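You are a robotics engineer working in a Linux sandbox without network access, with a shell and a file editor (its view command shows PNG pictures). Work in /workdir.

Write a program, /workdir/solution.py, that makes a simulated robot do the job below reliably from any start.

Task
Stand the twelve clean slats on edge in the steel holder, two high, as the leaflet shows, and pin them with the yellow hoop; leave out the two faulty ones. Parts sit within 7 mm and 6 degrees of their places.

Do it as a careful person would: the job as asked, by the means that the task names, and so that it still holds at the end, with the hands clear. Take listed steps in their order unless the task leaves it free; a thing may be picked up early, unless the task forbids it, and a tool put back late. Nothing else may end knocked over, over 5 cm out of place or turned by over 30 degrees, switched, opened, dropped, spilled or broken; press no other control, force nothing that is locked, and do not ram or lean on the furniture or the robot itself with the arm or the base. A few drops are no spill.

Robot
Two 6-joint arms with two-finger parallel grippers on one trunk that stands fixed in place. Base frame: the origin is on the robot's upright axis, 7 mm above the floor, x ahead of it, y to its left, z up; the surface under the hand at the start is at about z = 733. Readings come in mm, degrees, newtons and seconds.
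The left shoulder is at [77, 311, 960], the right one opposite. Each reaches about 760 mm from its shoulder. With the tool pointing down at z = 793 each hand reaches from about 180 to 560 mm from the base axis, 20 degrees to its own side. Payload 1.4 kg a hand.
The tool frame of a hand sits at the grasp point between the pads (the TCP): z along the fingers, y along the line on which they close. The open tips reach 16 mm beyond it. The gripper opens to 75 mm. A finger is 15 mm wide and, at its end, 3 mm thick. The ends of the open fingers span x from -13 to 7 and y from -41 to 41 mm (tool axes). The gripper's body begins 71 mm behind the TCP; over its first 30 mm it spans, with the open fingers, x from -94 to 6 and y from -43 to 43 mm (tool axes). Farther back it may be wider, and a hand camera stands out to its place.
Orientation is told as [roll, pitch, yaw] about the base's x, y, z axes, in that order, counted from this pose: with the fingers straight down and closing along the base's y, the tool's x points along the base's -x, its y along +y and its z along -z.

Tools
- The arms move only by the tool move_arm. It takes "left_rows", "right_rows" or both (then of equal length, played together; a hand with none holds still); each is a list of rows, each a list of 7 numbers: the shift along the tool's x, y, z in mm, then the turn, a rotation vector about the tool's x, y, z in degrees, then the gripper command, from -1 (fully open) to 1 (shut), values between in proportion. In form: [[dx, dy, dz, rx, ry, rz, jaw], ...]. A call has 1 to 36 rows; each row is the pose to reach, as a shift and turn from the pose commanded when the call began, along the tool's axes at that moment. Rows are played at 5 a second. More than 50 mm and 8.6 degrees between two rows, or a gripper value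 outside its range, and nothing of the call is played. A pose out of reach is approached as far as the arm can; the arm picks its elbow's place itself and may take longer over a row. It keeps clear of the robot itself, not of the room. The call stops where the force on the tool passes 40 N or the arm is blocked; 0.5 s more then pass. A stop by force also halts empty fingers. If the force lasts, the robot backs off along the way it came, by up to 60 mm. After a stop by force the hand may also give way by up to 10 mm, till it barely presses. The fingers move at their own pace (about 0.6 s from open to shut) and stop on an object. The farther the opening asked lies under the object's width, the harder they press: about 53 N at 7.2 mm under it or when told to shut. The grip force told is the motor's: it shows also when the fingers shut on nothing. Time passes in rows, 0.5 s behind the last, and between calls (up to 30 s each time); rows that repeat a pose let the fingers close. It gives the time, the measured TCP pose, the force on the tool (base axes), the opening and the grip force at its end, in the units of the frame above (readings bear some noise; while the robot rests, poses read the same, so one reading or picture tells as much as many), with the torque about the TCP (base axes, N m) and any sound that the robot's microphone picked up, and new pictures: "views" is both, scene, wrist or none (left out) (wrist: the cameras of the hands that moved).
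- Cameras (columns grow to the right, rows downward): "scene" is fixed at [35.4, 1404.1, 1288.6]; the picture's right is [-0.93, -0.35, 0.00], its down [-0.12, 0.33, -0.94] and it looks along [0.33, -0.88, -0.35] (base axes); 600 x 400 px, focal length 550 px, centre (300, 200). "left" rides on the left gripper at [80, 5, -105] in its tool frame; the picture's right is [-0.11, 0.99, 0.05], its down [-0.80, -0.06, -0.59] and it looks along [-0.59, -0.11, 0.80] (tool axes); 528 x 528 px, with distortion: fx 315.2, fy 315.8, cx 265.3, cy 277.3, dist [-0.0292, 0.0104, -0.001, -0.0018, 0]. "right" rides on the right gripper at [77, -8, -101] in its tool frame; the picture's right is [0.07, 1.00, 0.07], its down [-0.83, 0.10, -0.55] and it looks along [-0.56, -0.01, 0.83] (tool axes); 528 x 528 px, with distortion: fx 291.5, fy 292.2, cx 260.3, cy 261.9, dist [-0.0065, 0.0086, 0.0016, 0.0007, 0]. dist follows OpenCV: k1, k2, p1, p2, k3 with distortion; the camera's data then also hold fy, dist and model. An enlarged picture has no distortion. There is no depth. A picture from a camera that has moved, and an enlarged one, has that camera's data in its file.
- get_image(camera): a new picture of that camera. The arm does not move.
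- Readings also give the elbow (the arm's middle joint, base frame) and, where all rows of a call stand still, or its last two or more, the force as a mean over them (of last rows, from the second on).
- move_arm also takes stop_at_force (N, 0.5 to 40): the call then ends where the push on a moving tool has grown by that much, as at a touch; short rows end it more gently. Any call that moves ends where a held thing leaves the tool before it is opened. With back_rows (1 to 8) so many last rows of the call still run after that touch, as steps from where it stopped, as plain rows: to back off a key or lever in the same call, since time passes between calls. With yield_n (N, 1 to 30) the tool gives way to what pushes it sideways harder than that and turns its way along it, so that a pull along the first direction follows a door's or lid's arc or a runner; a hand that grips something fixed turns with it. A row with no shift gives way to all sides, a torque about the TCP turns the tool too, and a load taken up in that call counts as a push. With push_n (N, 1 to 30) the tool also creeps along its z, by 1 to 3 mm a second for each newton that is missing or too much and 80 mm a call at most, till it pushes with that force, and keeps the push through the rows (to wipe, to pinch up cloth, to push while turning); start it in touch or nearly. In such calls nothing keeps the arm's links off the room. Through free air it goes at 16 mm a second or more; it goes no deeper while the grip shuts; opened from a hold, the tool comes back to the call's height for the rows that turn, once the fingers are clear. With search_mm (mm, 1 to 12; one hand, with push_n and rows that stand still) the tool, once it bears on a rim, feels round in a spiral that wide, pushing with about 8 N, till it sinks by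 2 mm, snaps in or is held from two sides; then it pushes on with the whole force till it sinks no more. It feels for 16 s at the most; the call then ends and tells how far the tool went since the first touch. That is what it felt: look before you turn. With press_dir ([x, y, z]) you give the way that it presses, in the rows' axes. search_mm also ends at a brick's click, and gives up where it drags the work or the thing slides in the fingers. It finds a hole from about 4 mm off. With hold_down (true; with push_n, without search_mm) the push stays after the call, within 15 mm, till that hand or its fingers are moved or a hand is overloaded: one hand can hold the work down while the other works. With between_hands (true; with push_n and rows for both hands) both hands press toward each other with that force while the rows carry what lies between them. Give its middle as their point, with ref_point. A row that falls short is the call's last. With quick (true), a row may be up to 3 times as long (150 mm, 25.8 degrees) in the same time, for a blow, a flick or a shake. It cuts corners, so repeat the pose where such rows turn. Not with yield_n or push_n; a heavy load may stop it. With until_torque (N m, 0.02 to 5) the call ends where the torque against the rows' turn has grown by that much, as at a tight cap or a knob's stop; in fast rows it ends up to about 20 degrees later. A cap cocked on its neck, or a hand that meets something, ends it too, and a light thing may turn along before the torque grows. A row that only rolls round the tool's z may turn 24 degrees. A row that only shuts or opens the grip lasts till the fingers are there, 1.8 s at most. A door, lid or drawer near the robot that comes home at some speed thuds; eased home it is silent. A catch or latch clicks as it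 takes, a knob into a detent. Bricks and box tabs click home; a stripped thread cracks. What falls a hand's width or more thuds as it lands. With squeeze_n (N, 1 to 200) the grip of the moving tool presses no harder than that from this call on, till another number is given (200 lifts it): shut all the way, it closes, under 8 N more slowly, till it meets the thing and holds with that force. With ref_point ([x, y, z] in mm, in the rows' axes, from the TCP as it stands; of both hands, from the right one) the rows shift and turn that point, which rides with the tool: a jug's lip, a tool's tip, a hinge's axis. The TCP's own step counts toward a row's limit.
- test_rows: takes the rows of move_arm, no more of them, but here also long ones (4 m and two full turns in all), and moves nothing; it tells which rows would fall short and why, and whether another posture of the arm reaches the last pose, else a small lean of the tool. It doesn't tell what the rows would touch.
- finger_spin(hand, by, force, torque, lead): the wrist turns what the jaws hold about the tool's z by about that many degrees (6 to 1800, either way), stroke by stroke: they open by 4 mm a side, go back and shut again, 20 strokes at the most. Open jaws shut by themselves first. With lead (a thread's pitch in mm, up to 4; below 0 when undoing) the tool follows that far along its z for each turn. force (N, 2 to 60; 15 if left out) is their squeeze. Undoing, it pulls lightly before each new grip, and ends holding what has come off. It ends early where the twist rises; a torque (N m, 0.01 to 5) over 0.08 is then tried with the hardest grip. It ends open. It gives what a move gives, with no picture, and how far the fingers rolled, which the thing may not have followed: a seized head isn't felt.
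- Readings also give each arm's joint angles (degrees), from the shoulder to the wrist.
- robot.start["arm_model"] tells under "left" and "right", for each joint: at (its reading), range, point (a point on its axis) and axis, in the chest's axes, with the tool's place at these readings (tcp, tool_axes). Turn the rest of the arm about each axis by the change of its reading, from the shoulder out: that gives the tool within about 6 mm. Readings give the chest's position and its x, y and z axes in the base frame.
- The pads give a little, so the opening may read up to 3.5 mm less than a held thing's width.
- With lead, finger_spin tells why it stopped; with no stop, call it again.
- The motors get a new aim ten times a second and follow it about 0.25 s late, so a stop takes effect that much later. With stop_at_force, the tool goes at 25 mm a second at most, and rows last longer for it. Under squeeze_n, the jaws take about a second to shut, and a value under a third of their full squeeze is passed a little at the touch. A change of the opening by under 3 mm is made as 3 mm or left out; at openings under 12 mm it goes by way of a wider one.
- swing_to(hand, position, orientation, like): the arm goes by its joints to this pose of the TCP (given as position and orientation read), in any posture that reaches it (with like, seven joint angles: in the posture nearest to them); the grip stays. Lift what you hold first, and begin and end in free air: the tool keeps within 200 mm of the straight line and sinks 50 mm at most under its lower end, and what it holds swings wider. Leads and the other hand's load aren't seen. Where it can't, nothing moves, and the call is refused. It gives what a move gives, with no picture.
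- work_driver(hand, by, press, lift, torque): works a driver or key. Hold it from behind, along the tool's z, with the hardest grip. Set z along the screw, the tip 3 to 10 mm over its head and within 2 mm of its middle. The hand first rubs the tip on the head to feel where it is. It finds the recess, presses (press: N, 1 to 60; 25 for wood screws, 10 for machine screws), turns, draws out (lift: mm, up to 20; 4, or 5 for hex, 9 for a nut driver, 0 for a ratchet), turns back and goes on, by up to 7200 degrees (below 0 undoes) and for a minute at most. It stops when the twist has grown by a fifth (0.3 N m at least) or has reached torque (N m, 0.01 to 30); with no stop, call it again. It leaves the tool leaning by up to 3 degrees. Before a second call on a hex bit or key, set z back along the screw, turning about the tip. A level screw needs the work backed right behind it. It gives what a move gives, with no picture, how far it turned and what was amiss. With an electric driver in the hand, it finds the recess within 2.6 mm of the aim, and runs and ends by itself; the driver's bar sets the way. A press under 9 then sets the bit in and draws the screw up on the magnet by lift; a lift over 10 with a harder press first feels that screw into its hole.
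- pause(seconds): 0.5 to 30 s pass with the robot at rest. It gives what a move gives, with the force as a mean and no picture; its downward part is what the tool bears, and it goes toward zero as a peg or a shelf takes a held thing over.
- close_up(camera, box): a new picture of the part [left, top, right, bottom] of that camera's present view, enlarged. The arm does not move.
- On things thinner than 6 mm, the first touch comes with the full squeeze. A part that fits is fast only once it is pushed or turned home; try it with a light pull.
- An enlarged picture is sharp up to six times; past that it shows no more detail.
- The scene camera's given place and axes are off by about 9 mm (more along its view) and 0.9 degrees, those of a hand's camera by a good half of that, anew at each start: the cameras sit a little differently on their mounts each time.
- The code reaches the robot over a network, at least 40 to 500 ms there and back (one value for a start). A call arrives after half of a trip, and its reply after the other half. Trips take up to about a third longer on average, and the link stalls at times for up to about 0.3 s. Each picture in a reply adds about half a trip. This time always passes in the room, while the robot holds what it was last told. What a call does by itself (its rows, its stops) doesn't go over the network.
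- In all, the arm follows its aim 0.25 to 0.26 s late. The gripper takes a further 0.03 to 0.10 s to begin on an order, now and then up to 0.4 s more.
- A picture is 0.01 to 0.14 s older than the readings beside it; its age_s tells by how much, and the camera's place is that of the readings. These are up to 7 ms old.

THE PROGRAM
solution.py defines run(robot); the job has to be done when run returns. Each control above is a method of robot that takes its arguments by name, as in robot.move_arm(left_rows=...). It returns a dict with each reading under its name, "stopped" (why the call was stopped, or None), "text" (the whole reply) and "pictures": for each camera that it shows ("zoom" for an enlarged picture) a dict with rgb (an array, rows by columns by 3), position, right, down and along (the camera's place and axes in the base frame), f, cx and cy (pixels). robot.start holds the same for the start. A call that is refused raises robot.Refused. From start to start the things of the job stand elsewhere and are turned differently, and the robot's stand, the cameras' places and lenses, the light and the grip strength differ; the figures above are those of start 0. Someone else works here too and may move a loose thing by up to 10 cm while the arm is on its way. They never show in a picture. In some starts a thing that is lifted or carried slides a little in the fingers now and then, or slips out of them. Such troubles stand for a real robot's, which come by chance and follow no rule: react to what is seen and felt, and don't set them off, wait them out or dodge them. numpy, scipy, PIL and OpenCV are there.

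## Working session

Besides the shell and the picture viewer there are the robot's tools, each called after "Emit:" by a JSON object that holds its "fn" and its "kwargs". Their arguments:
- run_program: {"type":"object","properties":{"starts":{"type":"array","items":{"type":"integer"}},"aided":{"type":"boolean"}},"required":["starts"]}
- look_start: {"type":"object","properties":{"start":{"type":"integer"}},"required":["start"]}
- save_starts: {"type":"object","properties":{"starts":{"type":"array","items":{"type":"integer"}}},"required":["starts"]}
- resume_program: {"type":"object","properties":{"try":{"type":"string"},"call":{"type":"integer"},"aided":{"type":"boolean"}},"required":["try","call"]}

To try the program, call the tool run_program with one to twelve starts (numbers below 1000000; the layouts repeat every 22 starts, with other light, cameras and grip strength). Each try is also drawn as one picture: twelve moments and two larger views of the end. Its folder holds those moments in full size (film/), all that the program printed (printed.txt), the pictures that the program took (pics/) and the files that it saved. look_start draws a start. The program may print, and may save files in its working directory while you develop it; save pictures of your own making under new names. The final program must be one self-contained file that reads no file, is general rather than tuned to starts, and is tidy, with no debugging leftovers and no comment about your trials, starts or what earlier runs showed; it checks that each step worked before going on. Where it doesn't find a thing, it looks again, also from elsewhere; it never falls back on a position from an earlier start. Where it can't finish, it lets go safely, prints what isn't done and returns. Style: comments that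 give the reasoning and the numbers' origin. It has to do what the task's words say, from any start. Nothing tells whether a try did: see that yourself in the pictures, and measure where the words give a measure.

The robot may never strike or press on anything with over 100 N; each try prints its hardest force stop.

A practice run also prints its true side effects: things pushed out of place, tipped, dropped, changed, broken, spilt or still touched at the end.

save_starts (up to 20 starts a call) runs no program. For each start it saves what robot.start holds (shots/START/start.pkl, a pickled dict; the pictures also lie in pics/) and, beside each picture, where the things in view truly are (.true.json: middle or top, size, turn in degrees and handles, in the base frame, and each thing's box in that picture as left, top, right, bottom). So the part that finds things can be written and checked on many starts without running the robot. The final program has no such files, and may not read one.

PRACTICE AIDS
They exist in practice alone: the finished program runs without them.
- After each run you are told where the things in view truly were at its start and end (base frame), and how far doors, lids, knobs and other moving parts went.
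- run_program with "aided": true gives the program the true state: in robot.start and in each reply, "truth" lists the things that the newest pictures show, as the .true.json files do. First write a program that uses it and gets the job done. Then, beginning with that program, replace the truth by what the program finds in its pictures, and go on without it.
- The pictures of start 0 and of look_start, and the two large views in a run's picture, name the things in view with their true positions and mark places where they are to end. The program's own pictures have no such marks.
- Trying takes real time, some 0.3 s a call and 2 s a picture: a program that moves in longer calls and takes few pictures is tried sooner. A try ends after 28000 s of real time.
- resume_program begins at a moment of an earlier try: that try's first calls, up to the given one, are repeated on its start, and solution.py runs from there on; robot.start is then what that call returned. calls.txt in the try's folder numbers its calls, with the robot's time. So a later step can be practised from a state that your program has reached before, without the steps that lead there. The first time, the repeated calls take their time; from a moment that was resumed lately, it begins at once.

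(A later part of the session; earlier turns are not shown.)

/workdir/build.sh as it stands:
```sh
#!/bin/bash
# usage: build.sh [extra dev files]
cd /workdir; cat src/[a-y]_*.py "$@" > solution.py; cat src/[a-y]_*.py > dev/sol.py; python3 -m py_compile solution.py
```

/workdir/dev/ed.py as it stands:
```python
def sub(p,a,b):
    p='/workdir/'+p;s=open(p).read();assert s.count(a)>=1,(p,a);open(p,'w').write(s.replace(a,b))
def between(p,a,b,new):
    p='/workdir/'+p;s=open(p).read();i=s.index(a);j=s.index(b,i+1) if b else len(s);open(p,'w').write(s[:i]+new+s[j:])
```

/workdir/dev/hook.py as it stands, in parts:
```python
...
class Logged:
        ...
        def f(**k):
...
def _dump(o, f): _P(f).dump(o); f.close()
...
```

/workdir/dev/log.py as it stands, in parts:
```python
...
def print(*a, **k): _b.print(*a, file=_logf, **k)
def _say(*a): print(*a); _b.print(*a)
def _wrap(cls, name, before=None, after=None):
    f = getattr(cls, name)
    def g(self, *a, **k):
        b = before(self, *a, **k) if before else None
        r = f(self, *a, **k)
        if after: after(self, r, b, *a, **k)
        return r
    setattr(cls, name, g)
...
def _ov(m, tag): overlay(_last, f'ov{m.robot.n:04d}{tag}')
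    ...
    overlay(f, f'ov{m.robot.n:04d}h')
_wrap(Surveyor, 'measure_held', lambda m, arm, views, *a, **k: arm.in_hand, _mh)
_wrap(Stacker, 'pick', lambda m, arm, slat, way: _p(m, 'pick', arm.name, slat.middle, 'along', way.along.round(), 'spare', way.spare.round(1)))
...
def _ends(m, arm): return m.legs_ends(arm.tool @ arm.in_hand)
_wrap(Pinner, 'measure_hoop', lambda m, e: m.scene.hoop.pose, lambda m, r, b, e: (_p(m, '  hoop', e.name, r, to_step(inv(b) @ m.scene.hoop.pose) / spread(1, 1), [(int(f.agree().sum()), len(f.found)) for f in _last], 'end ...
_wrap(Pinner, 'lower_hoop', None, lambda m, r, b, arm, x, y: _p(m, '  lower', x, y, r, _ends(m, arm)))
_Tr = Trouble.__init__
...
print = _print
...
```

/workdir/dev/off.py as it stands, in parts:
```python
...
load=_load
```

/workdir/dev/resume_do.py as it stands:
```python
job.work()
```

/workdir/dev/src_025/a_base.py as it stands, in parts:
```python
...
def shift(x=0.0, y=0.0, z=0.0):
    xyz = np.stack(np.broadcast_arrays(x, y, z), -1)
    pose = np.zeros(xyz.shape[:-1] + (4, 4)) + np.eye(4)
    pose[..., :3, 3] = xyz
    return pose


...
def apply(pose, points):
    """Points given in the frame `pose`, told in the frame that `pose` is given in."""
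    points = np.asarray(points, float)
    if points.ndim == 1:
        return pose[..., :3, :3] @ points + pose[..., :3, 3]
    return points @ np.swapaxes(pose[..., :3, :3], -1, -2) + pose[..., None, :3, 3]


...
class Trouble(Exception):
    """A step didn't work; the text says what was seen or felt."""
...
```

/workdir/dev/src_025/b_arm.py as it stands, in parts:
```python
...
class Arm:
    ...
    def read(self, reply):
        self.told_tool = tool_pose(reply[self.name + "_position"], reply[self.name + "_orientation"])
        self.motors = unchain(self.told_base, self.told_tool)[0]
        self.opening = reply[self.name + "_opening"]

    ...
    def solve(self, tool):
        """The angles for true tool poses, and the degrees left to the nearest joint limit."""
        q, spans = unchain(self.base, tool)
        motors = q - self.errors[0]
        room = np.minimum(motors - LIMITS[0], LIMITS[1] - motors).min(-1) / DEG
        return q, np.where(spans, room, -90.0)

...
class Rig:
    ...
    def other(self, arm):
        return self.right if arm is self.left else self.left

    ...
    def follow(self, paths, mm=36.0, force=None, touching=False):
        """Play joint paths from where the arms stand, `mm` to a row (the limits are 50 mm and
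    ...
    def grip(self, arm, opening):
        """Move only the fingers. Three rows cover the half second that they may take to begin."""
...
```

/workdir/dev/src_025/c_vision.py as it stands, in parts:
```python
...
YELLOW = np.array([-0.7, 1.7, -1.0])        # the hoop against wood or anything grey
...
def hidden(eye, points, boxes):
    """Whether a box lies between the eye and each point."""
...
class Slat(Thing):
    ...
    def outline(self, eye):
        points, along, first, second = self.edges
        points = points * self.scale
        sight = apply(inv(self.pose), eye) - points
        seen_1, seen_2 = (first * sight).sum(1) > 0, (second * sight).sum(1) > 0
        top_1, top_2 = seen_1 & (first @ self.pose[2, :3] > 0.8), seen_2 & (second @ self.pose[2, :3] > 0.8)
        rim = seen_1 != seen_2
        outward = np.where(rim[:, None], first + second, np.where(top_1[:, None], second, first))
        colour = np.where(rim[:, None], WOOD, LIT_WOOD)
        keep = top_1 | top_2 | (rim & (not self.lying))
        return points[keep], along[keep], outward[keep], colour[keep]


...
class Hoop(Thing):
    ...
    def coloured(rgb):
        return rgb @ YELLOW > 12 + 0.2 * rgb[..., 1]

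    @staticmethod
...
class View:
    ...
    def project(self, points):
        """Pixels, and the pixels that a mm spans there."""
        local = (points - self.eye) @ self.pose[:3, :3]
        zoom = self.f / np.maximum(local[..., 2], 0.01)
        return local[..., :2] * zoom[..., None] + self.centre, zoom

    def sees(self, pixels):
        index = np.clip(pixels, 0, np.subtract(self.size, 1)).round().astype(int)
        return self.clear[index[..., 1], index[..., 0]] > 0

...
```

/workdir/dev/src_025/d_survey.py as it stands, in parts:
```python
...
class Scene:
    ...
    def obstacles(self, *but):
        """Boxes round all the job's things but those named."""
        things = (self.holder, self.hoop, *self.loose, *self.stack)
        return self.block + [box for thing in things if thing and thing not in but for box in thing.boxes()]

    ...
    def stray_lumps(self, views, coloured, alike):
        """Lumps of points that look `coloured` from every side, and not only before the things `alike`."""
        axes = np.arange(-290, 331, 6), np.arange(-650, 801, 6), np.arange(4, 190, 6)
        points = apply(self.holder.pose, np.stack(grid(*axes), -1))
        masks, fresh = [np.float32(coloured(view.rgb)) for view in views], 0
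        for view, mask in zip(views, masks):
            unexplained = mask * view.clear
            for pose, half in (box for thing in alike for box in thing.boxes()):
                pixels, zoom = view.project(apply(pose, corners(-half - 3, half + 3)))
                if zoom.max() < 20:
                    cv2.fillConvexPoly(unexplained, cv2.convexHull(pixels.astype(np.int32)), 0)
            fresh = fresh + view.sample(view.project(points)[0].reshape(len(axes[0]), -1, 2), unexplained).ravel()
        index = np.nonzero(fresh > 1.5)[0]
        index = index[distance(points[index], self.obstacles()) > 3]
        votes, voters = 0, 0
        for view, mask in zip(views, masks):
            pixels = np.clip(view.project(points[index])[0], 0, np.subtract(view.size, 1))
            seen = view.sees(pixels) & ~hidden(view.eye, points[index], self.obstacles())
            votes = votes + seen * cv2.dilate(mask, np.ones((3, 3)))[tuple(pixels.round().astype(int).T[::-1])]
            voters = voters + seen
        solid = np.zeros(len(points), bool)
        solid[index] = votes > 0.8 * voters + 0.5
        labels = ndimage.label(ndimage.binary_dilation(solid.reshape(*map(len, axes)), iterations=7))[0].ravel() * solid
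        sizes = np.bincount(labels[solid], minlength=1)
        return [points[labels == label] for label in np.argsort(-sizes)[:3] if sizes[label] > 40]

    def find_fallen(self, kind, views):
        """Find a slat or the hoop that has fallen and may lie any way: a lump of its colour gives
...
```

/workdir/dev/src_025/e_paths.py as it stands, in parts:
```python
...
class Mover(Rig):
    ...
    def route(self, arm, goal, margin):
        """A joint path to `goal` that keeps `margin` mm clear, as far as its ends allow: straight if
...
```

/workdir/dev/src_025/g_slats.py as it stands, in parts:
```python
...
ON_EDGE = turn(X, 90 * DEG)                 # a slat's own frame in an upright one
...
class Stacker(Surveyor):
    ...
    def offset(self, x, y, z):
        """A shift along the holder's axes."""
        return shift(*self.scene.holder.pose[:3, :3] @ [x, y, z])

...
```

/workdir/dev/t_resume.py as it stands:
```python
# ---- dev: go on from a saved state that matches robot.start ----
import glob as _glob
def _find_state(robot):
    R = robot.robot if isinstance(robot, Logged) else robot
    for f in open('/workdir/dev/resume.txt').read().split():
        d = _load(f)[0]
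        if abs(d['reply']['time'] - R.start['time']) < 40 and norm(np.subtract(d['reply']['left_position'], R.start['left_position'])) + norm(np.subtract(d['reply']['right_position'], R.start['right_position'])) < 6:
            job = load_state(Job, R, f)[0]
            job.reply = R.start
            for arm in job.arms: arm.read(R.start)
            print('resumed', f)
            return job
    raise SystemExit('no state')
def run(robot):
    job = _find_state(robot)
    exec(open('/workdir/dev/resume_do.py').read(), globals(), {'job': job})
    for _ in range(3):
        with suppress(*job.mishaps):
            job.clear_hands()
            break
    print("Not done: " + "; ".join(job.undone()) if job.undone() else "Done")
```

View /workdir/m.png

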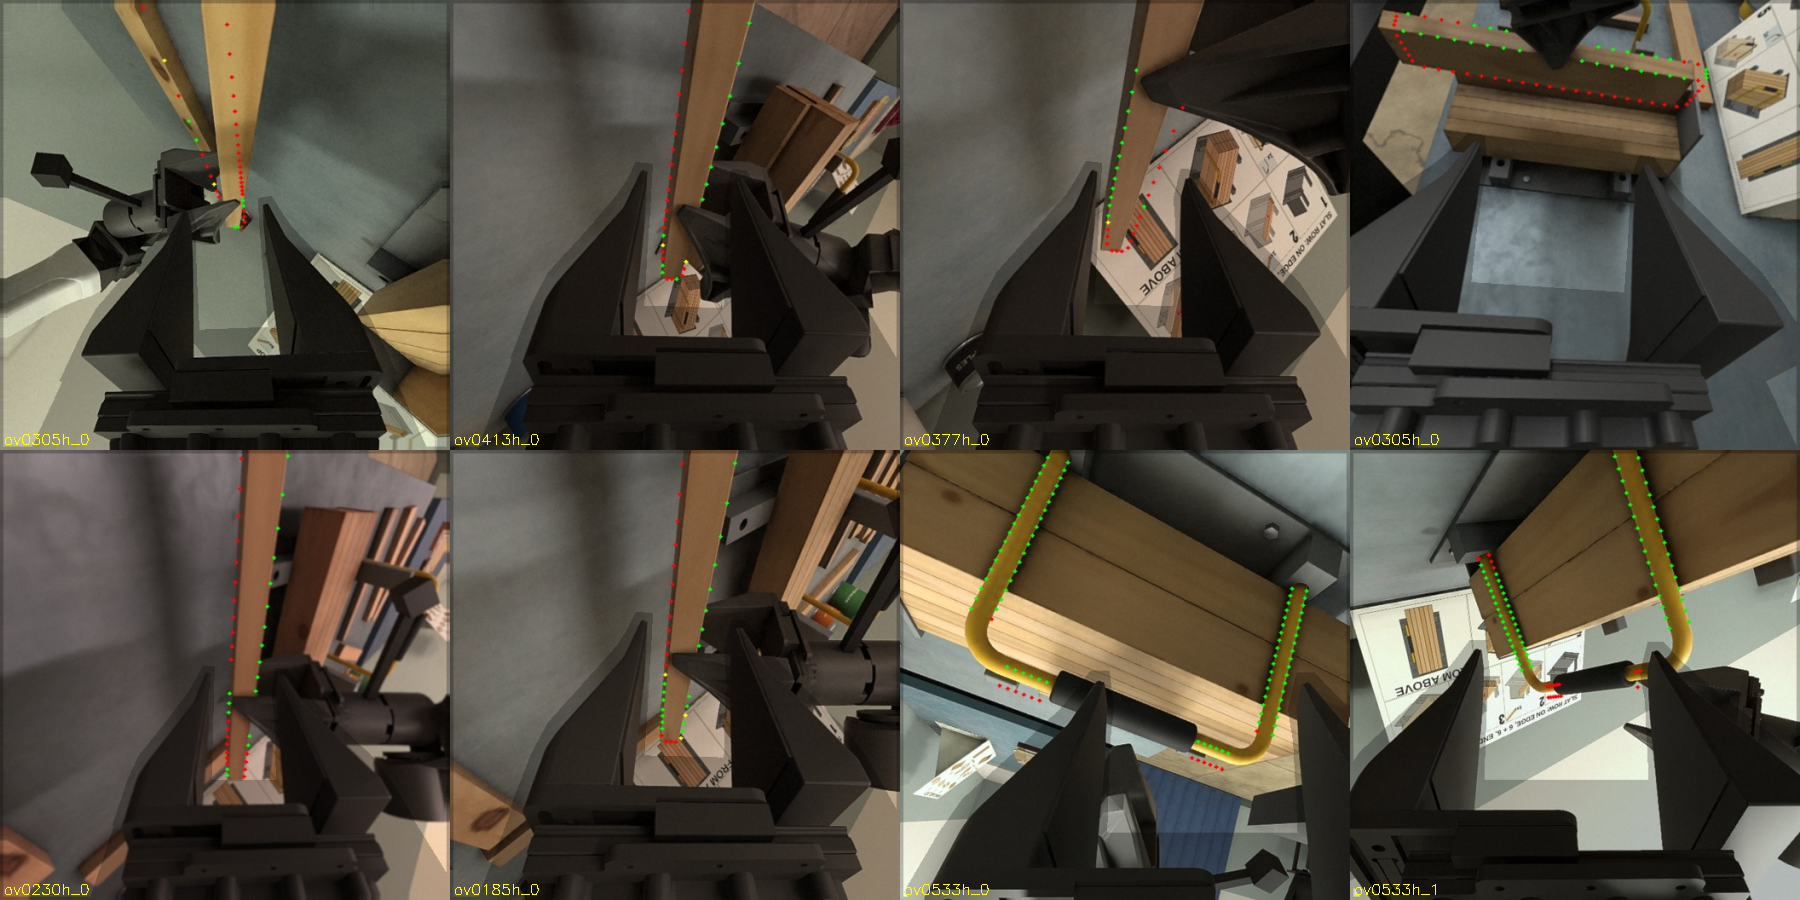

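```bash
cd /workdir; python3 - <<'E'
import sys; sys.path.insert(0,'dev')
from ed import *
sub('dev/log.py','''_wrap(Surveyor, 'measure_held', lambda m, arm, views, *a, **k: arm.in_hand, _mh)''','''def _small(views):
    vs = [copy(v) for v in views]
    for v in vs: v.rgb = v.rgb.astype(np.uint8)
    return vs
_wrap(Surveyor, 'measure_held', lambda m, arm, views, *a, **k: (_dump((m.scene, arm, _small(views)), open(f'held_{m.robot.n}.pkl', 'wb')), arm.in_hand)[1], _mh)''')
sub('dev/log.py','''_ov(m, 'h')))
_wrap(Pinner, 'lower_hoop\'''','''_ov(m, 'h'), _dump((m.scene, m.other(e), b, _small([f.view for f in _last])), open(f'hoop_{m.robot.n}.pkl', 'wb'))))
_wrap(Pinner, 'lower_hoop\'''')
E
grep state runs/025_start79/log.txt | head -12 | tr '\n' ' '; grep -B2 -A3 "^ 305" runs/025_start77/log.txt;  grep -h "held" runs/025_start*/log.txt | python3 -c "
import sys,re,numpy as np
A=[]
for l in sys.stdin:
    m=re.search(r'held \w+ (\w+) \[(.*?)\].*open (\S+)',l)
    if m: A.append([float(x) for x in m[2].split()]+[float(m[3])])
A=np.array(A);np.set_printoptions(precision=1,suppress=True);print(len(A),A.std(0),abs(A).max(0)); print(A[(abs(A[:,0])>9)|(abs(A[:,2])>5)|(abs(A[:,4])>4)])"
```

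```text
[state 67 t=132.6] [state 94 t=191.1] [state 120 t=238.9] [state 148 t=287.9] [state 176 t=352.7] [state 202 t=412.8] [state 228 t=474.6] [state 253 t=521.3] [state 287 t=587.5] [state 344 t=717.8] [state 370 t=767.4] [state 397 t=830.0]  298   637   held right True [ 1.5 -0.  -1.  -0.   0.8  0. ] [(33, 35)] open 47.5
 302   644  place 8 left along -11.0 out 0.0 spare 53.3
 305   652   held left True [ 3.4  0.1 -3.4  0.   0.8 -0. ] [(29, 68)] open 19.8
 315   665   seen 8 [-9.3 -5.5 -0.  -0.   0.  -0.1] 0.84 57
 315   665   push 8 (-150.0, 0, -5) 0 2
 321   676   seen 8 [ 0.2 -5.1  0.1  0.   0.  -0.3] 0.88 56
289 [ 2.   0.1  1.6  0.1  1.3  0.1 13.4] [ 7.9  0.4  6.7  0.2  7.8  0.2 49.4]
[[ 2.5  0.   1.1 -0.   7.8  0.  18.3]
 [ 7.3  0.1 -5.3 -0.  -0.1 -0.1 18.3]
 [ 0.8  0.2  2.4 -0.1  4.9 -0.1 18.5]
 [ 3.3  0.1  1.9  0.1 -4.4 -0.  45.1]
 [ 1.8 -0.  -1.2 -0.1  5.7 -0.  45.6]
 [ 4.8 -0.  -5.8  0.2 -0.2  0.  44.7]
 [ 2.7  0.   1.6 -0.1  6.5 -0.  43.2]
 [ 2.2  0.  -6.7 -0.   0.2 -0.  44.4]
 [ 0.2  0.  -5.5  0.   3.5  0.  44.8]
 [ 2.  -0.2  2.1 -0.   4.4 -0.  18.2]
 [ 4.5  0.  -3.6 -0.1  4.8  0.  44.5]
 [-2.3 -0.1  2.1 -0.1 -7.3 -0.  45.8]]
```

```bash
cd /workdir; export OMP_NUM_THREADS=1 OPENBLAS_NUM_THREADS=1; python3 - <<'E'
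import sys; sys.path.insert(0,'dev')
from ed import *
sub('src/c_vision.py','''        return rgb @ YELLOW > 12 + 0.2 * rgb[..., 1]
''','''        return (rgb @ YELLOW > 12 + 0.2 * rgb[..., 1]) & (rgb[..., 0] > 0.9 * rgb[..., 1])
''')
between('src/d_survey.py','''        votes, voters = 0, 0
''','''        labels =''','''        votes, voters = 0, 0
        for view, mask in zip(views, masks):
            pixels, zoom = view.project(points[index])
            seen = view.sees(pixels) & (zoom > 0.4) & ~hidden(view.eye, points[index], self.obstacles())
            columns, rows = np.clip(pixels, 0, np.subtract(view.size, 1)).round().astype(int).T
            votes = votes + seen * (ndimage.distance_transform_edt(mask == 0)[rows, columns] < 1 + 3 * zoom)
            voters = voters + seen
        solid = np.zeros(len(points), bool)
        solid[index] = votes > 0.7 * voters + 0.7
''')
E
./build.sh dev/hook.py dev/log.py
cat > dev/g1.py <<'E'
from off import *
T={66:(434,637,-62),68:(273,553,-54),69:(506,-299,152),70:(531,-277,150),71:(555,-212,168),72:(563,-84,109),73:(388,457,-71),74:(522,-181,-180),76:(363,530,-49),75:(0,0,0)}
for n in T:
    s,kind,views=load(f'/workdir/runs/022_start{n}/fallen_1.pkl')
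    for v in views: v.rgb=v.rgb.astype(np.float32)
    L=s.stray_lumps(views,kind.coloured,[])
    t=time.time();h=s.find_fallen(kind,views)
    print(n,T[n],round(time.time()-t),[(len(l),l.mean(0).round(),np.ptp(l,axis=0).round()) for l in L], h and apply(h.pose,(0,0,-72)))
E
cd dev; python3 g1.py
```

```text
66 (434, 637, -62) 5 [(229, array([515., 639., 747.]), array([ 83., 133.,  48.])), (186, array([391., 572., 744.]), array([102., 104.,  24.]))] None
68 (273, 553, -54) 3 [(205, array([348., 554., 750.]), array([ 52., 140.,  48.])), (85, array([240., 460., 742.]), array([63., 33., 18.]))] None
69 (506, -299, 152) 16 [(247, array([ 455., -360.,  752.]), array([140., 118.,  30.])), (234, array([ 530., -221.,  752.]), array([169.,  70.,  24.])), (49, array([811., 395., 790.]), array([30., 36., 30.]))] None
70 (531, -277, 150) 12 [(323, array([ 482., -340.,  754.]), array([142., 123.,  30.])), (302, array([ 564., -202.,  754.]), array([173.,  81.,  24.]))] None
71 (555, -212, 168) 15 [(333, array([ 508., -285.,  752.]), array([171.,  85.,  42.])), (290, array([ 548., -129.,  750.]), array([187.,  49.,  30.]))] None
72 (563, -84, 109) 14 [(372, array([637., -73., 752.]), array([ 70., 162.,  42.])), (270, array([ 486., -123.,  749.]), array([107., 144.,  30.]))] None
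73 (388, 457, -71) 8 [(251, array([464., 466., 752.]), array([ 56., 151.,  36.])), (139, array([334., 402., 751.]), array([75., 87., 24.]))] None
74 (522, -181, -180) 8 [(590, array([ 498., -186.,  760.]), array([182., 195.,  36.]))] [ 516.2 -182.7  756.6]
76 (363, 530, -49) 6 [(250, array([420., 570., 745.]), array([ 99., 146.,  42.])), (98, array([322., 452., 741.]), array([112.,  87.,  18.]))] None
75 (0, 0, 0) 8 [(533, array([ 598., -146.,  753.]), array([173., 177.,  30.])), (96, array([699., 559., 781.]), array([32., 51., 30.]))] [ 623.2 -145.1  750. ]
```

```bash
cd /workdir; export OMP_NUM_THREADS=1 OPENBLAS_NUM_THREADS=1; python3 - <<'E'
import sys; sys.path.insert(0,'dev')
from ed import *
sub('src/d_survey.py','''        labels = ndimage.label(ndimage.binary_dilation(solid.reshape(*map(len, axes)), iterations=7))[0].ravel() * solid
''','''        # Parts up to 17 cells apart are one lump: the black sleeve cuts the hoop in two.
        labels = ndimage.label(ndimage.maximum_filter(solid.reshape(*map(len, axes)), 17))[0].ravel() * solid
''')
sub('src/c_vision.py','''        top_1, top_2 = seen_1 & (first @ self.pose[2, :3] > 0.8), seen_2 & (second @ self.pose[2, :3] > 0.8)
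''','''        lighter = (first - second) @ self.pose[Z, :3]       # the light comes from above
        top_1 = seen_1 & (lighter > 0.6) & (first @ self.pose[Z, :3] > 0.3)
        top_2 = seen_2 & (lighter < -0.6) & (second @ self.pose[Z, :3] > 0.3)
''')
E
./build.sh dev/hook.py dev/log.py; cd dev; python3 g1.py | sed 's/array//g'
cat > t_fault.py <<'E'
# ---- dev: injected faults ----
_rng = np.random.default_rng(int(_time.time() * 1e6) % 2**31 + _os.getpid())
_KINDS = open('/workdir/dev/faults.txt').read().split('\n')[0].split()
_AT = [int(x) for x in open('/workdir/dev/faults.txt').read().split('\n')[1].split()]
_plan = {i + int(_rng.integers(3)): str(_rng.choice(_KINDS)) for i in _AT}
def _due(m, kind):
    n = len(m.scene.stack)
    if _plan.get(n) == kind:
        del _plan[n]; _say('FAULT', kind, n, m.robot.n); return True
def _drop(m, arm):
    m.grip(arm, arm.opening + 14); m.grip(arm, 0)
    raise Trouble('injected')
def _hook(cls, name, pre=None, post=None):
    f = getattr(cls, name)
    def g(m, *a, **k):
        if pre: pre(m, *a, **k)
        r = f(m, *a, **k)
        if post: post(m, *a, **k)
        return r
    setattr(cls, name, g)
def _f_lift(m, arm, *a):
    if _due(m, 'lift'): _drop(m, arm)
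def _f_held(m, arm, *a):
    if _due(m, 'meet' if arm.opening > 30 else 'above'): _drop(m, arm)
def _f_way(m, arm, way):
    if _due(m, 'way'):
        path = m.route(arm, arm.solve(m.offset(-20, -20, 55) @ way.stand @ ON_EDGE @ inv(arm.in_hand))[0], 12)
        m.follow({arm: path[:int(len(path) * _rng.uniform(0.4, 0.9))]}); _drop(m, arm)
    if _due(m, 'hold'): raise Trouble('injected')
def _f_moved(m, arm, slat, way):
    if _due(m, 'moved'):
        a = _rng.uniform(0, 6.3); d = shift(*_rng.uniform(30, 90) * np.array([-abs(np.cos(a)), np.sin(a)]))
        slat.pose, way.pose, way.tool = d @ slat.pose, d @ way.pose, d @ way.tool
_hook(Stacker, 'pick', _f_moved, _f_lift)
_hook(Surveyor, 'measure_held', _f_held)
_hook(Stacker, 'place', _f_way)
E
printf 'lift meet above way hold moved\n0 3 6 9\n' > faults.txt
```

```text
66 (434, 637, -62) 3 [(415, ([460., 609., 746.]), ([206., 176.,  48.]))] [441.6 640.7 738.1]
68 (273, 553, -54) 3 [(290, ([316., 527., 748.]), ([165., 183.,  48.]))] [261.7 552.1 739.5]
69 (506, -299, 152) 7 [(481, ([ 491., -292.,  752.]), ([221., 222.,  30.])), (49, ([811., 395., 790.]), ([30., 36., 30.]))] [ 507.5 -298.3  749.7]
70 (531, -277, 150) 7 [(625, ([ 522., -273.,  754.]), ([235., 229.,  30.]))] [ 536.5 -278.9  750.3]
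71 (555, -212, 168) 8 [(623, ([ 527., -213.,  751.]), ([212., 219.,  42.]))] [ 546.7 -211.2  747.9]
72 (563, -84, 109) 8 [(642, ([573., -94., 751.]), ([228., 202.,  42.]))] [561.1 -85.1 744.6]
73 (388, 457, -71) 5 [(390, ([418., 443., 752.]), ([186., 188.,  36.]))] [390.8 461.  746.5]
74 (522, -181, -180) 7 [(590, ([ 498., -186.,  760.]), ([182., 195.,  36.]))] [ 516.2 -182.7  756.6]
76 (363, 530, -49) 4 [(348, ([392., 537., 744.]), ([205., 222.,  42.]))] [353.6 532.4 739.3]
75 (0, 0, 0) 8 [(533, ([ 598., -146.,  753.]), ([173., 177.,  30.])), (96, ([699., 559., 781.]), ([32., 51., 30.]))] [ 623.2 -145.1  750. ]
```

```bash
cd /workdir; ./build.sh dev/hook.py dev/log.py dev/t_fault.py
```

```text
(no output)
```

Emit:
{"fn": "run_program", "kwargs": {"starts": [88,89,90,91,92,93,94,95]}}

```text
start 88: the program ran to its end; ended at 1539 s after 824 calls; force stops 0; side effects: none; picture: runs/026_start88/film.png
truly, at the start (base frame, mm): clean slat middle [461.0, 176.0, 742.0], turned -7.0 degrees; clean slat middle [492.0, 266.0, 742.0], turned 3.0 degrees; clean slat middle [518.0, 409.0, 742.0], turned -7.0 degrees; clean slat middle [572.0, 521.0, 742.0], turned 2.0 degrees; clean slat middle [533.0, 618.0, 742.0], turned 1.0 degrees; clean slat middle [414.0, -125.0, 742.0], turned -5.0 degrees; clean slat middle [357.0, -212.0, 742.0], turned 7.0 degrees; clean slat middle [356.0, -304.0, 742.0], turned -3.0 degrees; clean slat middle [390.0, -490.0, 742.0], turned -24.0 degrees; clean slat middle [318.0, -574.0, 742.0], turned -15.0 degrees; clean slat middle [697.0, 283.0, 742.0], turned -93.0 degrees; clean slat middle [631.0, -150.0, 742.0], turned 79.0 degrees; yellow keeper hoop middle [444.0, 128.0, 816.0], turned -99.0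 degrees; blue-grey slat middle [474.0, 351.0, 742.0], turned -8.0 degrees; knot-ridden slat middle [382.0, -380.0, 742.0], turned -9.0 degrees
truly, at the end (base frame, mm): clean slat middle [395.0, -110.0, 742.0], turned -5.0 degrees; clean slat middle [425.0, -7.0, 784.0], turned -9.0 degrees; clean slat middle [423.0, -25.0, 784.0], turned -9.0 degrees; clean slat middle [413.0, -54.0, 771.0], turned -9.0 degrees; clean slat middle [392.0, -153.0, 742.0], turned -5.0 degrees; clean slat middle [433.0, 47.0, 784.0], turned -9.0 degrees; clean slat middle [430.0, 29.0, 784.0], turned -9.0 degrees; clean slat middle [431.0, 36.0, 827.0], turned -9.0 degrees; clean slat middle [426.0, -2.0, 827.0], turned -9.0 degrees; clean slat middle [428.0, 17.0, 827.0], turned -9.0 degrees; clean slat middle [354.0, -215.0, 742.0], turned -16.0 degrees; clean slat middle [428.0, 11.0, 784.0], turned 171.0 degrees; yellow keeper hoop middle [444.0, 128.0, 816.0], turned -99.0 degrees; knot-ridden slat middle [382.0, -380.0, 742.0], turned -9.0 degrees; blue-grey slat middle [475.0, 351.0, 742.0], turned -8.0 degrees
FAULT moved 2 121
Mishap: the slat isn't where it was add_slat>pick>sight
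FAULT moved 4 205
Mishap: the slat isn't where it was add_slat>pick>sight
FAULT lift 7 330
Mishap: injected add_slat>_f_lift>_drop
Mishap: the slat isn't where it was add_slat>pick>sight
Mishap: the slat isn't where it was add_slat>pick>sight
FAULT way 11 599
Mishap: injected add_slat>_f_way>_drop
Mishap: a finger came down on something add_slat>pick
Mishap: a finger came down on something add_slat>pick
Mishap: a finger came down on something add_slat>pick
Mishap: a finger came down on something add_slat>pick
Not done: only 10 of the 12 slats stand in the holder; the hoop doesn't pin them 
real 1136 cpu 82

start 89: the program ran to its end; ended at 2324 s after 1183 calls; force stops 0; side effects: none; picture: runs/026_start89/film.png
truly, at the start (base frame, mm): clean slat middle [450.0, 266.0, 745.0], turned 6.0 degrees; clean slat middle [386.0, 355.0, 745.0], turned 6.0 degrees; clean slat middle [379.0, 503.0, 745.0], turned 2.0 degrees; clean slat middle [414.0, 595.0, 745.0], turned 12.0 degrees; clean slat middle [449.0, 711.0, 745.0], turned 174.0 degrees; clean slat middle [481.0, -85.0, 745.0], turned 3.0 degrees; clean slat middle [448.0, -157.0, 745.0], turned 7.0 degrees; clean slat middle [501.0, -244.0, 745.0], turned 5.0 degrees; clean slat middle [478.0, -387.0, 745.0], turned 5.0 degrees; clean slat middle [464.0, -501.0, 745.0], turned 3.0 degrees; clean slat middle [683.0, 524.0, 745.0], turned -70.0 degrees; clean slat middle [696.0, -185.0, 745.0], turned -92.0 degrees; yellow keeper hoop middle [444.0, 200.0, 822.0], turned -86.0 degrees; blue-grey slat middle [425.0, 424.0, 745.0], turned 5.0 degrees; knot-ridden slat middle [491.0, -310.0, 745.0], turned 3.0 degrees
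truly, at the end (base frame, mm): clean slat middle [453.0, 63.0, 789.0], turned 4.0 degrees; clean slat middle [454.0, 44.0, 789.0], turned 4.0 degrees; clean slat middle [449.0, 121.0, 834.0], turned 4.0 degrees; clean slat middle [455.0, 25.0, 789.0], turned 4.0 degrees; clean slat middle [453.0, 63.0, 834.0], turned -176.0 degrees; clean slat middle [449.0, 120.0, 789.0], turned 4.0 degrees; clean slat middle [450.0, 101.0, 789.0], turned 4.0 degrees; clean slat middle [452.0, 82.0, 789.0], turned 4.0 degrees; clean slat middle [450.0, 101.0, 834.0], turned 4.0 degrees; clean slat middle [451.0, 82.0, 834.0], turned 4.0 degrees; clean slat middle [352.0, -187.0, 758.0], turned -172.0 degrees; clean slat middle [454.0, 44.0, 834.0], turned -176.0 degrees; yellow keeper hoop middle [444.0, 200.0, 822.0], turned -86.0 degrees; blue-grey slat middle [422.0, 422.0, 745.0], turned 4.0 degrees; knot-ridden slat middle [488.0, -309.0, 745.0], turned 3.0 degrees
FAULT lift 1 99
Mishap: injected add_slat>_f_lift>_drop
FAULT meet 5 252
Mishap: injected add_slat>hand_over>_f_held>_drop
FAULT meet 6 334
Mishap: injected add_slat>hand_over>_f_held>_drop
FAULT meet 10 496
Mishap: injected add_slat>hand_over>_f_held>_drop
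Mishap: no clean slat is within reach add_slat>choose
Mishap: no clean slat is within reach add_slat>choose
Mishap: no clean slat is within reach add_slat>choose
Mishap: no clean slat is within reach add_slat>choose
Mishap: no clean slat is within reach add_slat>choose
Not done: only 11 of the 12 slats stand in the holder; the hoop doesn't pin them 
real 1723 cpu 319

start 90: the program ran to its end; ended at 2310 s after 1148 calls; force stops 0; side effects: none; picture: runs/026_start90/film.png
truly, at the start (base frame, mm): clean slat middle [386.0, 219.0, 740.0], turned 14.0 degrees; clean slat middle [351.0, 314.0, 740.0], turned 14.0 degrees; clean slat middle [315.0, 472.0, 740.0], turned 5.0 degrees; clean slat middle [430.0, 569.0, 740.0], turned 8.0 degrees; clean slat middle [249.0, 665.0, 740.0], turned 2.0 degrees; clean slat middle [468.0, -98.0, 740.0], turned 10.0 degrees; clean slat middle [470.0, -175.0, 740.0], turned 6.0 degrees; clean slat middle [490.0, -263.0, 740.0], turned 15.0 degrees; clean slat middle [504.0, -419.0, 740.0], turned 7.0 degrees; clean slat middle [745.0, -455.0, 740.0], turned -156.0 degrees; clean slat middle [615.0, 193.0, 740.0], turned 95.0 degrees; clean slat middle [711.0, -160.0, 740.0], turned -81.0 degrees; yellow keeper hoop middle [383.0, 163.0, 819.0], turned -77.0 degrees; blue-grey slat middle [330.0, 381.0, 740.0], turned 14.0 degrees; knot-ridden slat middle [509.0, -334.0, 740.0], turned 12.0 degrees
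truly, at the end (base frame, mm): clean slat middle [421.0, -10.0, 784.0], turned 13.0 degrees; clean slat middle [417.0, 9.0, 784.0], turned 13.0 degrees; clean slat middle [404.0, 67.0, 831.0], turned 13.0 degrees; clean slat middle [409.0, 48.0, 831.0], turned 13.0 degrees; clean slat middle [413.0, 29.0, 831.0], turned 13.0 degrees; clean slat middle [400.0, 86.0, 784.0], turned 13.0 degrees; clean slat middle [372.0, -114.0, 753.0], turned 13.0 degrees; clean slat middle [400.0, 86.0, 831.0], turned -167.0 degrees; clean slat middle [386.0, -174.0, 753.0], turned -165.0 degrees; yellow keeper hoop middle [383.0, 163.0, 819.0], turned -77.0 degrees; blue-grey slat middle [330.0, 381.0, 740.0], turned 14.0 degrees; knot-ridden slat middle [486.0, -344.0, 740.0], turned 11.0 degrees
FAULT way 1 105
Mishap: injected add_slat>_f_way>_drop
FAULT lift 3 251
Mishap: injected add_slat>_f_lift>_drop
FAULT meet 7 540
Mishap: injected add_slat>hand_over>_f_held>_drop
FAULT moved 9 685
Mishap: the slat isn't where it was add_slat>pick>sight
Mishap: no clean slat is within reach add_slat>choose
Mishap: no clean slat is within reach add_slat>choose
Mishap: no clean slat is within reach add_slat>choose
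Mishap: no clean slat is within reach add_slat>choose
Mishap: no clean slat is within reach add_slat>choose
Not done: only 10 of the 12 slats stand in the holder; the hoop doesn't pin them 
real 1757 cpu 326

start 91: the program ran to its end; ended at 2651 s after 1382 calls; force stops 1, the hardest at 123 N; side effects: row knotty was pushed out of place; picture: runs/026_start91/film.png
truly, at the start (base frame, mm): clean slat middle [482.0, 185.0, 752.0], turned 0.0 degrees; clean slat middle [474.0, 264.0, 752.0], turned -1.0 degrees; clean slat middle [514.0, 415.0, 752.0], turned 5.0 degrees; clean slat middle [501.0, 492.0, 752.0], turned 0.0 degrees; clean slat middle [494.0, 612.0, 752.0], turned 162.0 degrees; clean slat middle [500.0, -164.0, 752.0], turned -5.0 degrees; clean slat middle [502.0, -240.0, 752.0], turned -2.0 degrees; clean slat middle [490.0, -330.0, 752.0], turned 1.0 degrees; clean slat middle [560.0, -489.0, 752.0], turned -1.0 degrees; clean slat middle [470.0, -613.0, 752.0], turned -177.0 degrees; clean slat middle [725.0, 334.0, 752.0], turned -91.0 degrees; clean slat middle [706.0, -87.0, 752.0], turned 96.0 degrees; yellow keeper hoop middle [496.0, 116.0, 830.0], turned -89.0 degrees; blue-grey slat middle [489.0, 340.0, 752.0], turned 2.0 degrees; knot-ridden slat middle [516.0, -405.0, 752.0], turned 4.0 degrees
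truly, at the end (base frame, mm): clean slat middle [496.0, -23.0, 796.0], turned 1.0 degrees; clean slat middle [498.0, -42.0, 796.0], turned 1.0 degrees; clean slat middle [496.0, -63.0, 796.0], turned 1.0 degrees; clean slat middle [498.0, -51.0, 841.0], turned 1.0 degrees; clean slat middle [504.0, -124.0, 752.0], turned 1.0 degrees; clean slat middle [496.0, 37.0, 796.0], turned 1.0 degrees; clean slat middle [497.0, 17.0, 796.0], turned 1.0 degrees; clean slat middle [497.0, -2.0, 796.0], turned 1.0 degrees; clean slat middle [497.0, 37.0, 841.0], turned 1.0 degrees; clean slat middle [477.0, 17.0, 841.0], turned -179.0 degrees; clean slat middle [518.0, -176.0, 752.0], turned -178.0 degrees; clean slat middle [498.0, -15.0, 828.0], turned -179.0 degrees; yellow keeper hoop middle [496.0, 116.0, 830.0], turned -89.0 degrees; blue-grey slat middle [488.0, 340.0, 752.0], turned 2.0 degrees; knot-ridden slat middle [487.0, -152.0, 771.0], turned -4.0 degrees
FAULT moved 2 120
FAULT lift 3 162
Mishap: injected add_slat>_f_lift>_drop
Mishap: slat 3 doesn't stand in its place recover>true_up
FAULT above 7 401
Mishap: injected add_slat>place>_f_held>_drop
Mishap: slat 8 doesn't stand in its place recover>true_up
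Mishap: slat 9 doesn't stand in its place add_slat>true_up
FAULT meet 10 1045
Mishap: injected add_slat>hand_over>_f_held>_drop
Mishap: slat 12 doesn't stand in its place add_slat>true_up
Mishap: slat 11 doesn't stand in its place recover>true_up
Mishap: slat 12 doesn't stand in its place add_slat>true_up
Not done: the hoop doesn't pin them 
real 1975 cpu 307

start 92: the program ran to its end; ended at 1550 s after 850 calls; force stops 0; side effects: row stained was pushed out of place; picture: runs/026_start92/film.png
truly, at the start (base frame, mm): clean slat middle [498.0, 213.0, 754.0], turned -2.0 degrees; clean slat middle [478.0, 289.0, 754.0], turned 0.0 degrees; clean slat middle [486.0, 437.0, 754.0], turned 0.0 degrees; clean slat middle [508.0, 534.0, 754.0], turned 9.0 degrees; clean slat middle [531.0, 642.0, 754.0], turned -175.0 degrees; clean slat middle [484.0, -161.0, 754.0], turned 3.0 degrees; clean slat middle [485.0, -227.0, 754.0], turned 2.0 degrees; clean slat middle [507.0, -295.0, 754.0], turned 4.0 degrees; clean slat middle [467.0, -455.0, 754.0], turned -8.0 degrees; clean slat middle [509.0, -572.0, 754.0], turned 14.0 degrees; clean slat middle [743.0, 358.0, 754.0], turned -90.0 degrees; clean slat middle [706.0, -233.0, 754.0], turned -86.0 degrees; yellow keeper hoop middle [485.0, 138.0, 832.0], turned -90.0 degrees; knot-ridden slat middle [496.0, -373.0, 754.0], turned -1.0 degrees; blue-grey slat middle [483.0, 363.0, 754.0], turned 1.0 degrees
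truly, at the end (base frame, mm): clean slat middle [484.0, 0.0, 798.0], turned 0.0 degrees; clean slat middle [484.0, -19.0, 798.0], turned 0.0 degrees; clean slat middle [485.0, 60.0, 844.0], turned 0.0 degrees; clean slat middle [484.0, -39.0, 798.0], turned 0.0 degrees; clean slat middle [484.0, 2.0, 844.0], turned 180.0 degrees; clean slat middle [484.0, 60.0, 798.0], turned 0.0 degrees; clean slat middle [485.0, 41.0, 798.0], turned 0.0 degrees; clean slat middle [484.0, 21.0, 798.0], turned 0.0 degrees; clean slat middle [484.0, 41.0, 844.0], turned 0.0 degrees; clean slat middle [484.0, 21.0, 844.0], turned 0.0 degrees; clean slat middle [484.0, -18.0, 844.0], turned 0.0 degrees; clean slat middle [484.0, -37.0, 844.0], turned 180.0 degrees; yellow keeper hoop middle [484.0, -54.0, 833.0], turned -90.0 degrees; blue-grey slat middle [423.0, 423.0, 754.0], turned 16.0 degrees; knot-ridden slat middle [467.0, -387.0, 754.0], turned -7.0 degrees
FAULT way 2 137
Mishap: injected add_slat>_f_way>_drop
FAULT meet 5 315
Mishap: injected add_slat>hand_over>_f_held>_drop
FAULT lift 6 386
Mishap: injected add_slat>_f_lift>_drop
FAULT moved 11 588
Mishap: the slat isn't where it was add_slat>choose>bring_nearer>set_aside>shift_slat>pick>sight
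Mishap: the slat isn't where it was put_back>shift_slat>pick>sight
Mishap: the slat isn't where it was put_back>shift_slat>pick>sight
Mishap: the slat isn't where it was put_back>shift_slat>pick>sight
Mishap: the slat isn't where it was put_back>shift_slat>pick>sight
Mishap: the slat isn't where it was put_back>shift_slat>pick>sight
Not done: a faulty slat isn't back in its place 
real 1136 cpu 88

start 93: the program ran to its end; ended at 1329 s after 697 calls; force stops 0; side effects: none; picture: runs/026_start93/film.png
truly, at the start (base frame, mm): clean slat middle [453.0, 290.0, 749.0], turned 1.0 degrees; clean slat middle [456.0, 370.0, 749.0], turned 3.0 degrees; clean slat middle [454.0, 517.0, 749.0], turned -2.0 degrees; clean slat middle [458.0, 632.0, 749.0], turned -2.0 degrees; clean slat middle [433.0, 733.0, 749.0], turned -175.0 degrees; clean slat middle [444.0, -45.0, 749.0], turned -1.0 degrees; clean slat middle [442.0, -124.0, 749.0], turned -2.0 degrees; clean slat middle [456.0, -206.0, 749.0], turned -8.0 degrees; clean slat middle [447.0, -382.0, 749.0], turned 0.0 degrees; clean slat middle [505.0, -470.0, 749.0], turned 11.0 degrees; clean slat middle [674.0, 375.0, 749.0], turned -83.0 degrees; clean slat middle [705.0, -200.0, 749.0], turned -87.0 degrees; yellow keeper hoop middle [462.0, 211.0, 830.0], turned -88.0 degrees; blue-grey slat middle [452.0, 436.0, 749.0], turned 2.0 degrees; knot-ridden slat middle [500.0, -300.0, 749.0], turned -2.0 degrees
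truly, at the end (base frame, mm): clean slat middle [465.0, 34.0, 794.0], turned 2.0 degrees; clean slat middle [465.0, 74.0, 842.0], turned 2.0 degrees; clean slat middle [465.0, 54.0, 842.0], turned -178.0 degrees; clean slat middle [463.0, 134.0, 794.0], turned 2.0 degrees; clean slat middle [464.0, 94.0, 794.0], turned 2.0 degrees; clean slat middle [463.0, 134.0, 842.0], turned 2.0 degrees; clean slat middle [463.0, 114.0, 842.0], turned 2.0 degrees; clean slat middle [466.0, 34.0, 842.0], turned -178.0 degrees; clean slat middle [464.0, 94.0, 842.0], turned 2.0 degrees; yellow keeper hoop middle [466.0, 17.0, 831.0], turned -88.0 degrees; blue-grey slat middle [452.0, 435.0, 749.0], turned 2.0 degrees; knot-ridden slat middle [494.0, -300.0, 749.0], turned -2.0 degrees
FAULT way 1 106
Mishap: injected add_slat>_f_way>_drop
FAULT lift 4 230
Mishap: injected add_slat>_f_lift>_drop
FAULT moved 7 356
Mishap: the slat isn't where it was add_slat>pick>sight
FAULT lift 11 542
Mishap: injected add_slat>choose>bring_nearer>set_aside>shift_slat>_f_lift>_drop
Done: twelve slats stand in the holder, pinned. 
real 991 cpu 75

start 94: the program ran to its end; ended at 1369 s after 732 calls; force stops 0; side effects: none; picture: runs/026_start94/film.png
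truly, at the start (base frame, mm): clean slat middle [434.0, 364.0, 746.0], turned 8.0 degrees; clean slat middle [398.0, 449.0, 746.0], turned 13.0 degrees; clean slat middle [391.0, 608.0, 746.0], turned 17.0 degrees; clean slat middle [387.0, 694.0, 746.0], turned 18.0 degrees; clean slat middle [369.0, 762.0, 746.0], turned 16.0 degrees; clean slat middle [466.0, 26.0, 746.0], turned 14.0 degrees; clean slat middle [477.0, -59.0, 746.0], turned 9.0 degrees; clean slat middle [471.0, -133.0, 746.0], turned 5.0 degrees; clean slat middle [540.0, -285.0, 746.0], turned 13.0 degrees; clean slat middle [699.0, -371.0, 746.0], turned 11.0 degrees; clean slat middle [648.0, 576.0, 746.0], turned -78.0 degrees; clean slat middle [765.0, -118.0, 746.0], turned -62.0 degrees; yellow keeper hoop middle [455.0, 306.0, 823.0], turned -82.0 degrees; blue-grey slat middle [420.0, 528.0, 746.0], turned 9.0 degrees; knot-ridden slat middle [539.0, -199.0, 746.0], turned 7.0 degrees
truly, at the end (base frame, mm): clean slat middle [466.0, 228.0, 835.0], turned 8.0 degrees; clean slat middle [479.0, 132.0, 789.0], turned 8.0 degrees; clean slat middle [474.0, 171.0, 835.0], turned 8.0 degrees; clean slat middle [465.0, 228.0, 789.0], turned 8.0 degrees; clean slat middle [468.0, 209.0, 835.0], turned 8.0 degrees; clean slat middle [471.0, 190.0, 835.0], turned 8.0 degrees; clean slat middle [476.0, 152.0, 835.0], turned 8.0 degrees; clean slat middle [479.0, 133.0, 835.0], turned 8.0 degrees; yellow keeper hoop middle [481.0, 117.0, 824.0], turned -82.0 degrees; blue-grey slat middle [420.0, 528.0, 746.0], turned 9.0 degrees; knot-ridden slat middle [539.0, -197.0, 746.0], turned 7.0 degrees
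FAULT above 1 112
Mishap: injected add_slat>place>_f_held>_drop
FAULT meet 4 245
Mishap: injected add_slat>hand_over>_f_held>_drop
FAULT above 8 414
Mishap: injected add_slat>place>_f_held>_drop
FAULT moved 11 578
Mishap: the slat isn't where it was add_slat>choose>bring_nearer>set_aside>shift_slat>pick>sight
Done: twelve slats stand in the holder, pinned. 
real 1006 cpu 73

start 95: the program ran to its end; ended at 2320 s after 1112 calls; force stops 0; side effects: row knotty was pushed out of place; row knotty was dropped, not set down; picture: runs/026_start95/film.png
truly, at the start (base frame, mm): clean slat middle [452.0, 99.0, 750.0], turned 3.0 degrees; clean slat middle [479.0, 198.0, 750.0], turned 2.0 degrees; clean slat middle [463.0, 343.0, 750.0], turned 3.0 degrees; clean slat middle [506.0, 435.0, 750.0], turned -8.0 degrees; clean slat middle [517.0, 517.0, 750.0], turned -178.0 degrees; clean slat middle [450.0, -221.0, 750.0], turned 3.0 degrees; clean slat middle [451.0, -318.0, 750.0], turned -10.0 degrees; clean slat middle [442.0, -400.0, 750.0], turned -4.0 degrees; clean slat middle [548.0, -704.0, 750.0], turned -21.0 degrees; clean slat middle [499.0, -546.0, 750.0], turned 178.0 degrees; clean slat middle [672.0, 89.0, 750.0], turned -90.0 degrees; clean slat middle [681.0, -380.0, 750.0], turned -95.0 degrees; yellow keeper hoop middle [467.0, 45.0, 821.0], turned -93.0 degrees; knot-ridden slat middle [448.0, -469.0, 750.0], turned -3.0 degrees; blue-grey slat middle [475.0, 274.0, 750.0], turned 5.0 degrees
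truly, at the end (base frame, mm): clean slat middle [461.0, -109.0, 790.0], turned -3.0 degrees; clean slat middle [460.0, -127.0, 790.0], turned -3.0 degrees; clean slat middle [461.0, -92.0, 832.0], turned -3.0 degrees; clean slat middle [461.0, -109.0, 832.0], turned 177.0 degrees; clean slat middle [464.0, -38.0, 790.0], turned -3.0 degrees; clean slat middle [464.0, -56.0, 790.0], turned -3.0 degrees; clean slat middle [463.0, -56.0, 832.0], turned -3.0 degrees; clean slat middle [464.0, -38.0, 832.0], turned 177.0 degrees; clean slat middle [460.0, -127.0, 832.0], turned -3.0 degrees; clean slat middle [462.0, -74.0, 832.0], turned 177.0 degrees; yellow keeper hoop middle [459.0, -142.0, 822.0], turned -93.0 degrees; blue-grey slat middle [476.0, 265.0, 750.0], turned 5.0 degrees; knot-ridden slat middle [601.0, 319.0, 750.0], turned 5.0 degrees
FAULT moved 2 120
Mishap: slat 3 doesn't stand in its place add_slat>true_up
Mishap: the slat isn't where it was add_slat>pick>sight
Mishap: the slat isn't where it was add_slat>pick>sight
FAULT lift 5 509
Mishap: injected add_slat>_f_lift>_drop
FAULT above 8 696
Mishap: injected add_slat>place>_f_held>_drop
FAULT moved 11 932
Mishap: the slat isn't where it was add_slat>pick>sight
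Done: twelve slats stand in the holder, pinned. 
real 1758 cpu 290
```

```bash
cd /workdir; f() { sed -n "/$2/,\$p" runs/026_start$1/log.txt | grep -vE "^  @|^\[state|  held|gone \[\] new \[\]|RECOVER" | sed -E 's/array//g; s/ +/ /g; s/ hoop \[.*//' | head -$3 | cut -c1-170; }; echo == 88; f 88 "FAULT lift" 18; f 88 "FAULT way" 14; echo == 92; f 92 "FAULT moved" 12; tail -9 runs/026_start92/log.txt | cut -c1-150
```

```text
== 88
FAULT lift 7 330
Mishap: injected
 344 647 seen 7 None 0.5 30
 346 649 seen 6 [-3.2 -0.4 -0.1 0. -0. 0.2] 0.84 56
 update gone [] new [(([469.6, 176.1]), 0.0)] missing 0
 368 691 seen 6 [-2.5 -1.3 -0. -0. -0. 0.2] 0.98 56
 368 691 push 6 (0, -9.5, -14.5) 1 2.5
 374 705 seen 6 [-2.5 -1.7 -0.1 0. -0. 0.1] 0.88 56
 374 705 recovered 7 astray 0 odd []
 374 705 pick right [ 329.4 -576.2 740.4] along 19.0 spare 136.4
 376 710 sight [-1.6 1. -1. ] 1.0 bend 57
 387 729 place 7 left along -29.0 out 0.0 spare 37.9
 401 754 seen 7 [-2.2 -0.8 -0.1 0. -0. 0.1] 0.81 36
 401 754 pick right [ 318. -364. 740.4] along -115.0 spare 10.8
Mishap: the slat isn't where it was
 411 773 seen 7 [-1.1 -0.1 0.2 -0. -0. 0.1] 0.89 36
 433 810 seen 7 [-1.7 -0.6 0.1 0. 0. -0. ] 0.83 36
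 433 810 recovered 8 astray 0 odd []
FAULT way 11 599
Mishap: injected
 614 1168 seen 11 None 0.26 76
 620 1184 seen 10 None 0.24 76
 626 1199 seen 9 [-2. 4.7 -0.1 0. -0. 0. ] 0.92 36
 update gone [] new [(([ 363.7, -216.2]), 0.0)] missing 1
 update gone [] new [(([ 405.1, -126.9]), 0.0)] missing 0
 668 1273 seen 9 [-1.9 4.9 -0.1 0. 0. -0.2] 0.86 36
 668 1273 recovered 10 astray 0 odd []
 668 1273 pick right [ 405.1 -126.9 740.4] along 19.0 spare 18.4
 670 1277 sight [ 0.5 -0.5 -0.8] 1.0 bend 67
Mishap: a finger came down on something
 688 1300 seen 9 [-0.7 4.8 0. 0. -0. -0.1] 1.0 36
 715 1350 seen 9 [-2.1 4.7 -0.1 0. -0. -0.1] 0.78 36
== 92
FAULT moved 11 588
 588 1087 pick right [ 444.5 -333.8 752.2] along -10.0 spare 131.1
Mishap: the slat isn't where it was
 598 1110 seen 10 [-2.5 -0.3 -0. 0. -0. 0.1] 0.92 36
 620 1149 seen 10 [-2.3 -0.5 -0.1 0. 0. -0.1] 0.92 36
 620 1149 recovered 11 astray 0 odd []
 620 1149 rake right [ 714.6 -238.8 752.2] -> [ 646.9 -332.3 752.2] 11
 update gone [] new [(([ 635.2, -323.8]), 0.0)] missing 0
 627 1163 pick right [ 635.2 -323.8 752.2] along 52.0 spare 19.0
 629 1167 sight [-0.2 -0.1 0.2] 1.0 bend 54
 641 1192 place 11 left along -41.0 out 0.0 spare 13.4
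 653 1211 seen 11 [-2.3 -0.5 -0. 0. 0. 0. ] 0.86 36
 842  1537   seen 11 [-2.4 -1.5  0.2  0.   0.   0. ] 0.85 34
 842  1537 recovered 12 astray 0 odd [] hoop [493.8 -55.4 908.7  -2.1   0.   -0.4]
[state 842 t=1536.7]
 842  1537 pick right [ 444.5 -333.8  752.2] along 10.0 spare 128.4
Mishap: the slat isn't where it was
  @ put_back>shift_slat>pick>sight
Not done: a faulty slat isn't back in its place
  @ 
real 1136 cpu 88
```

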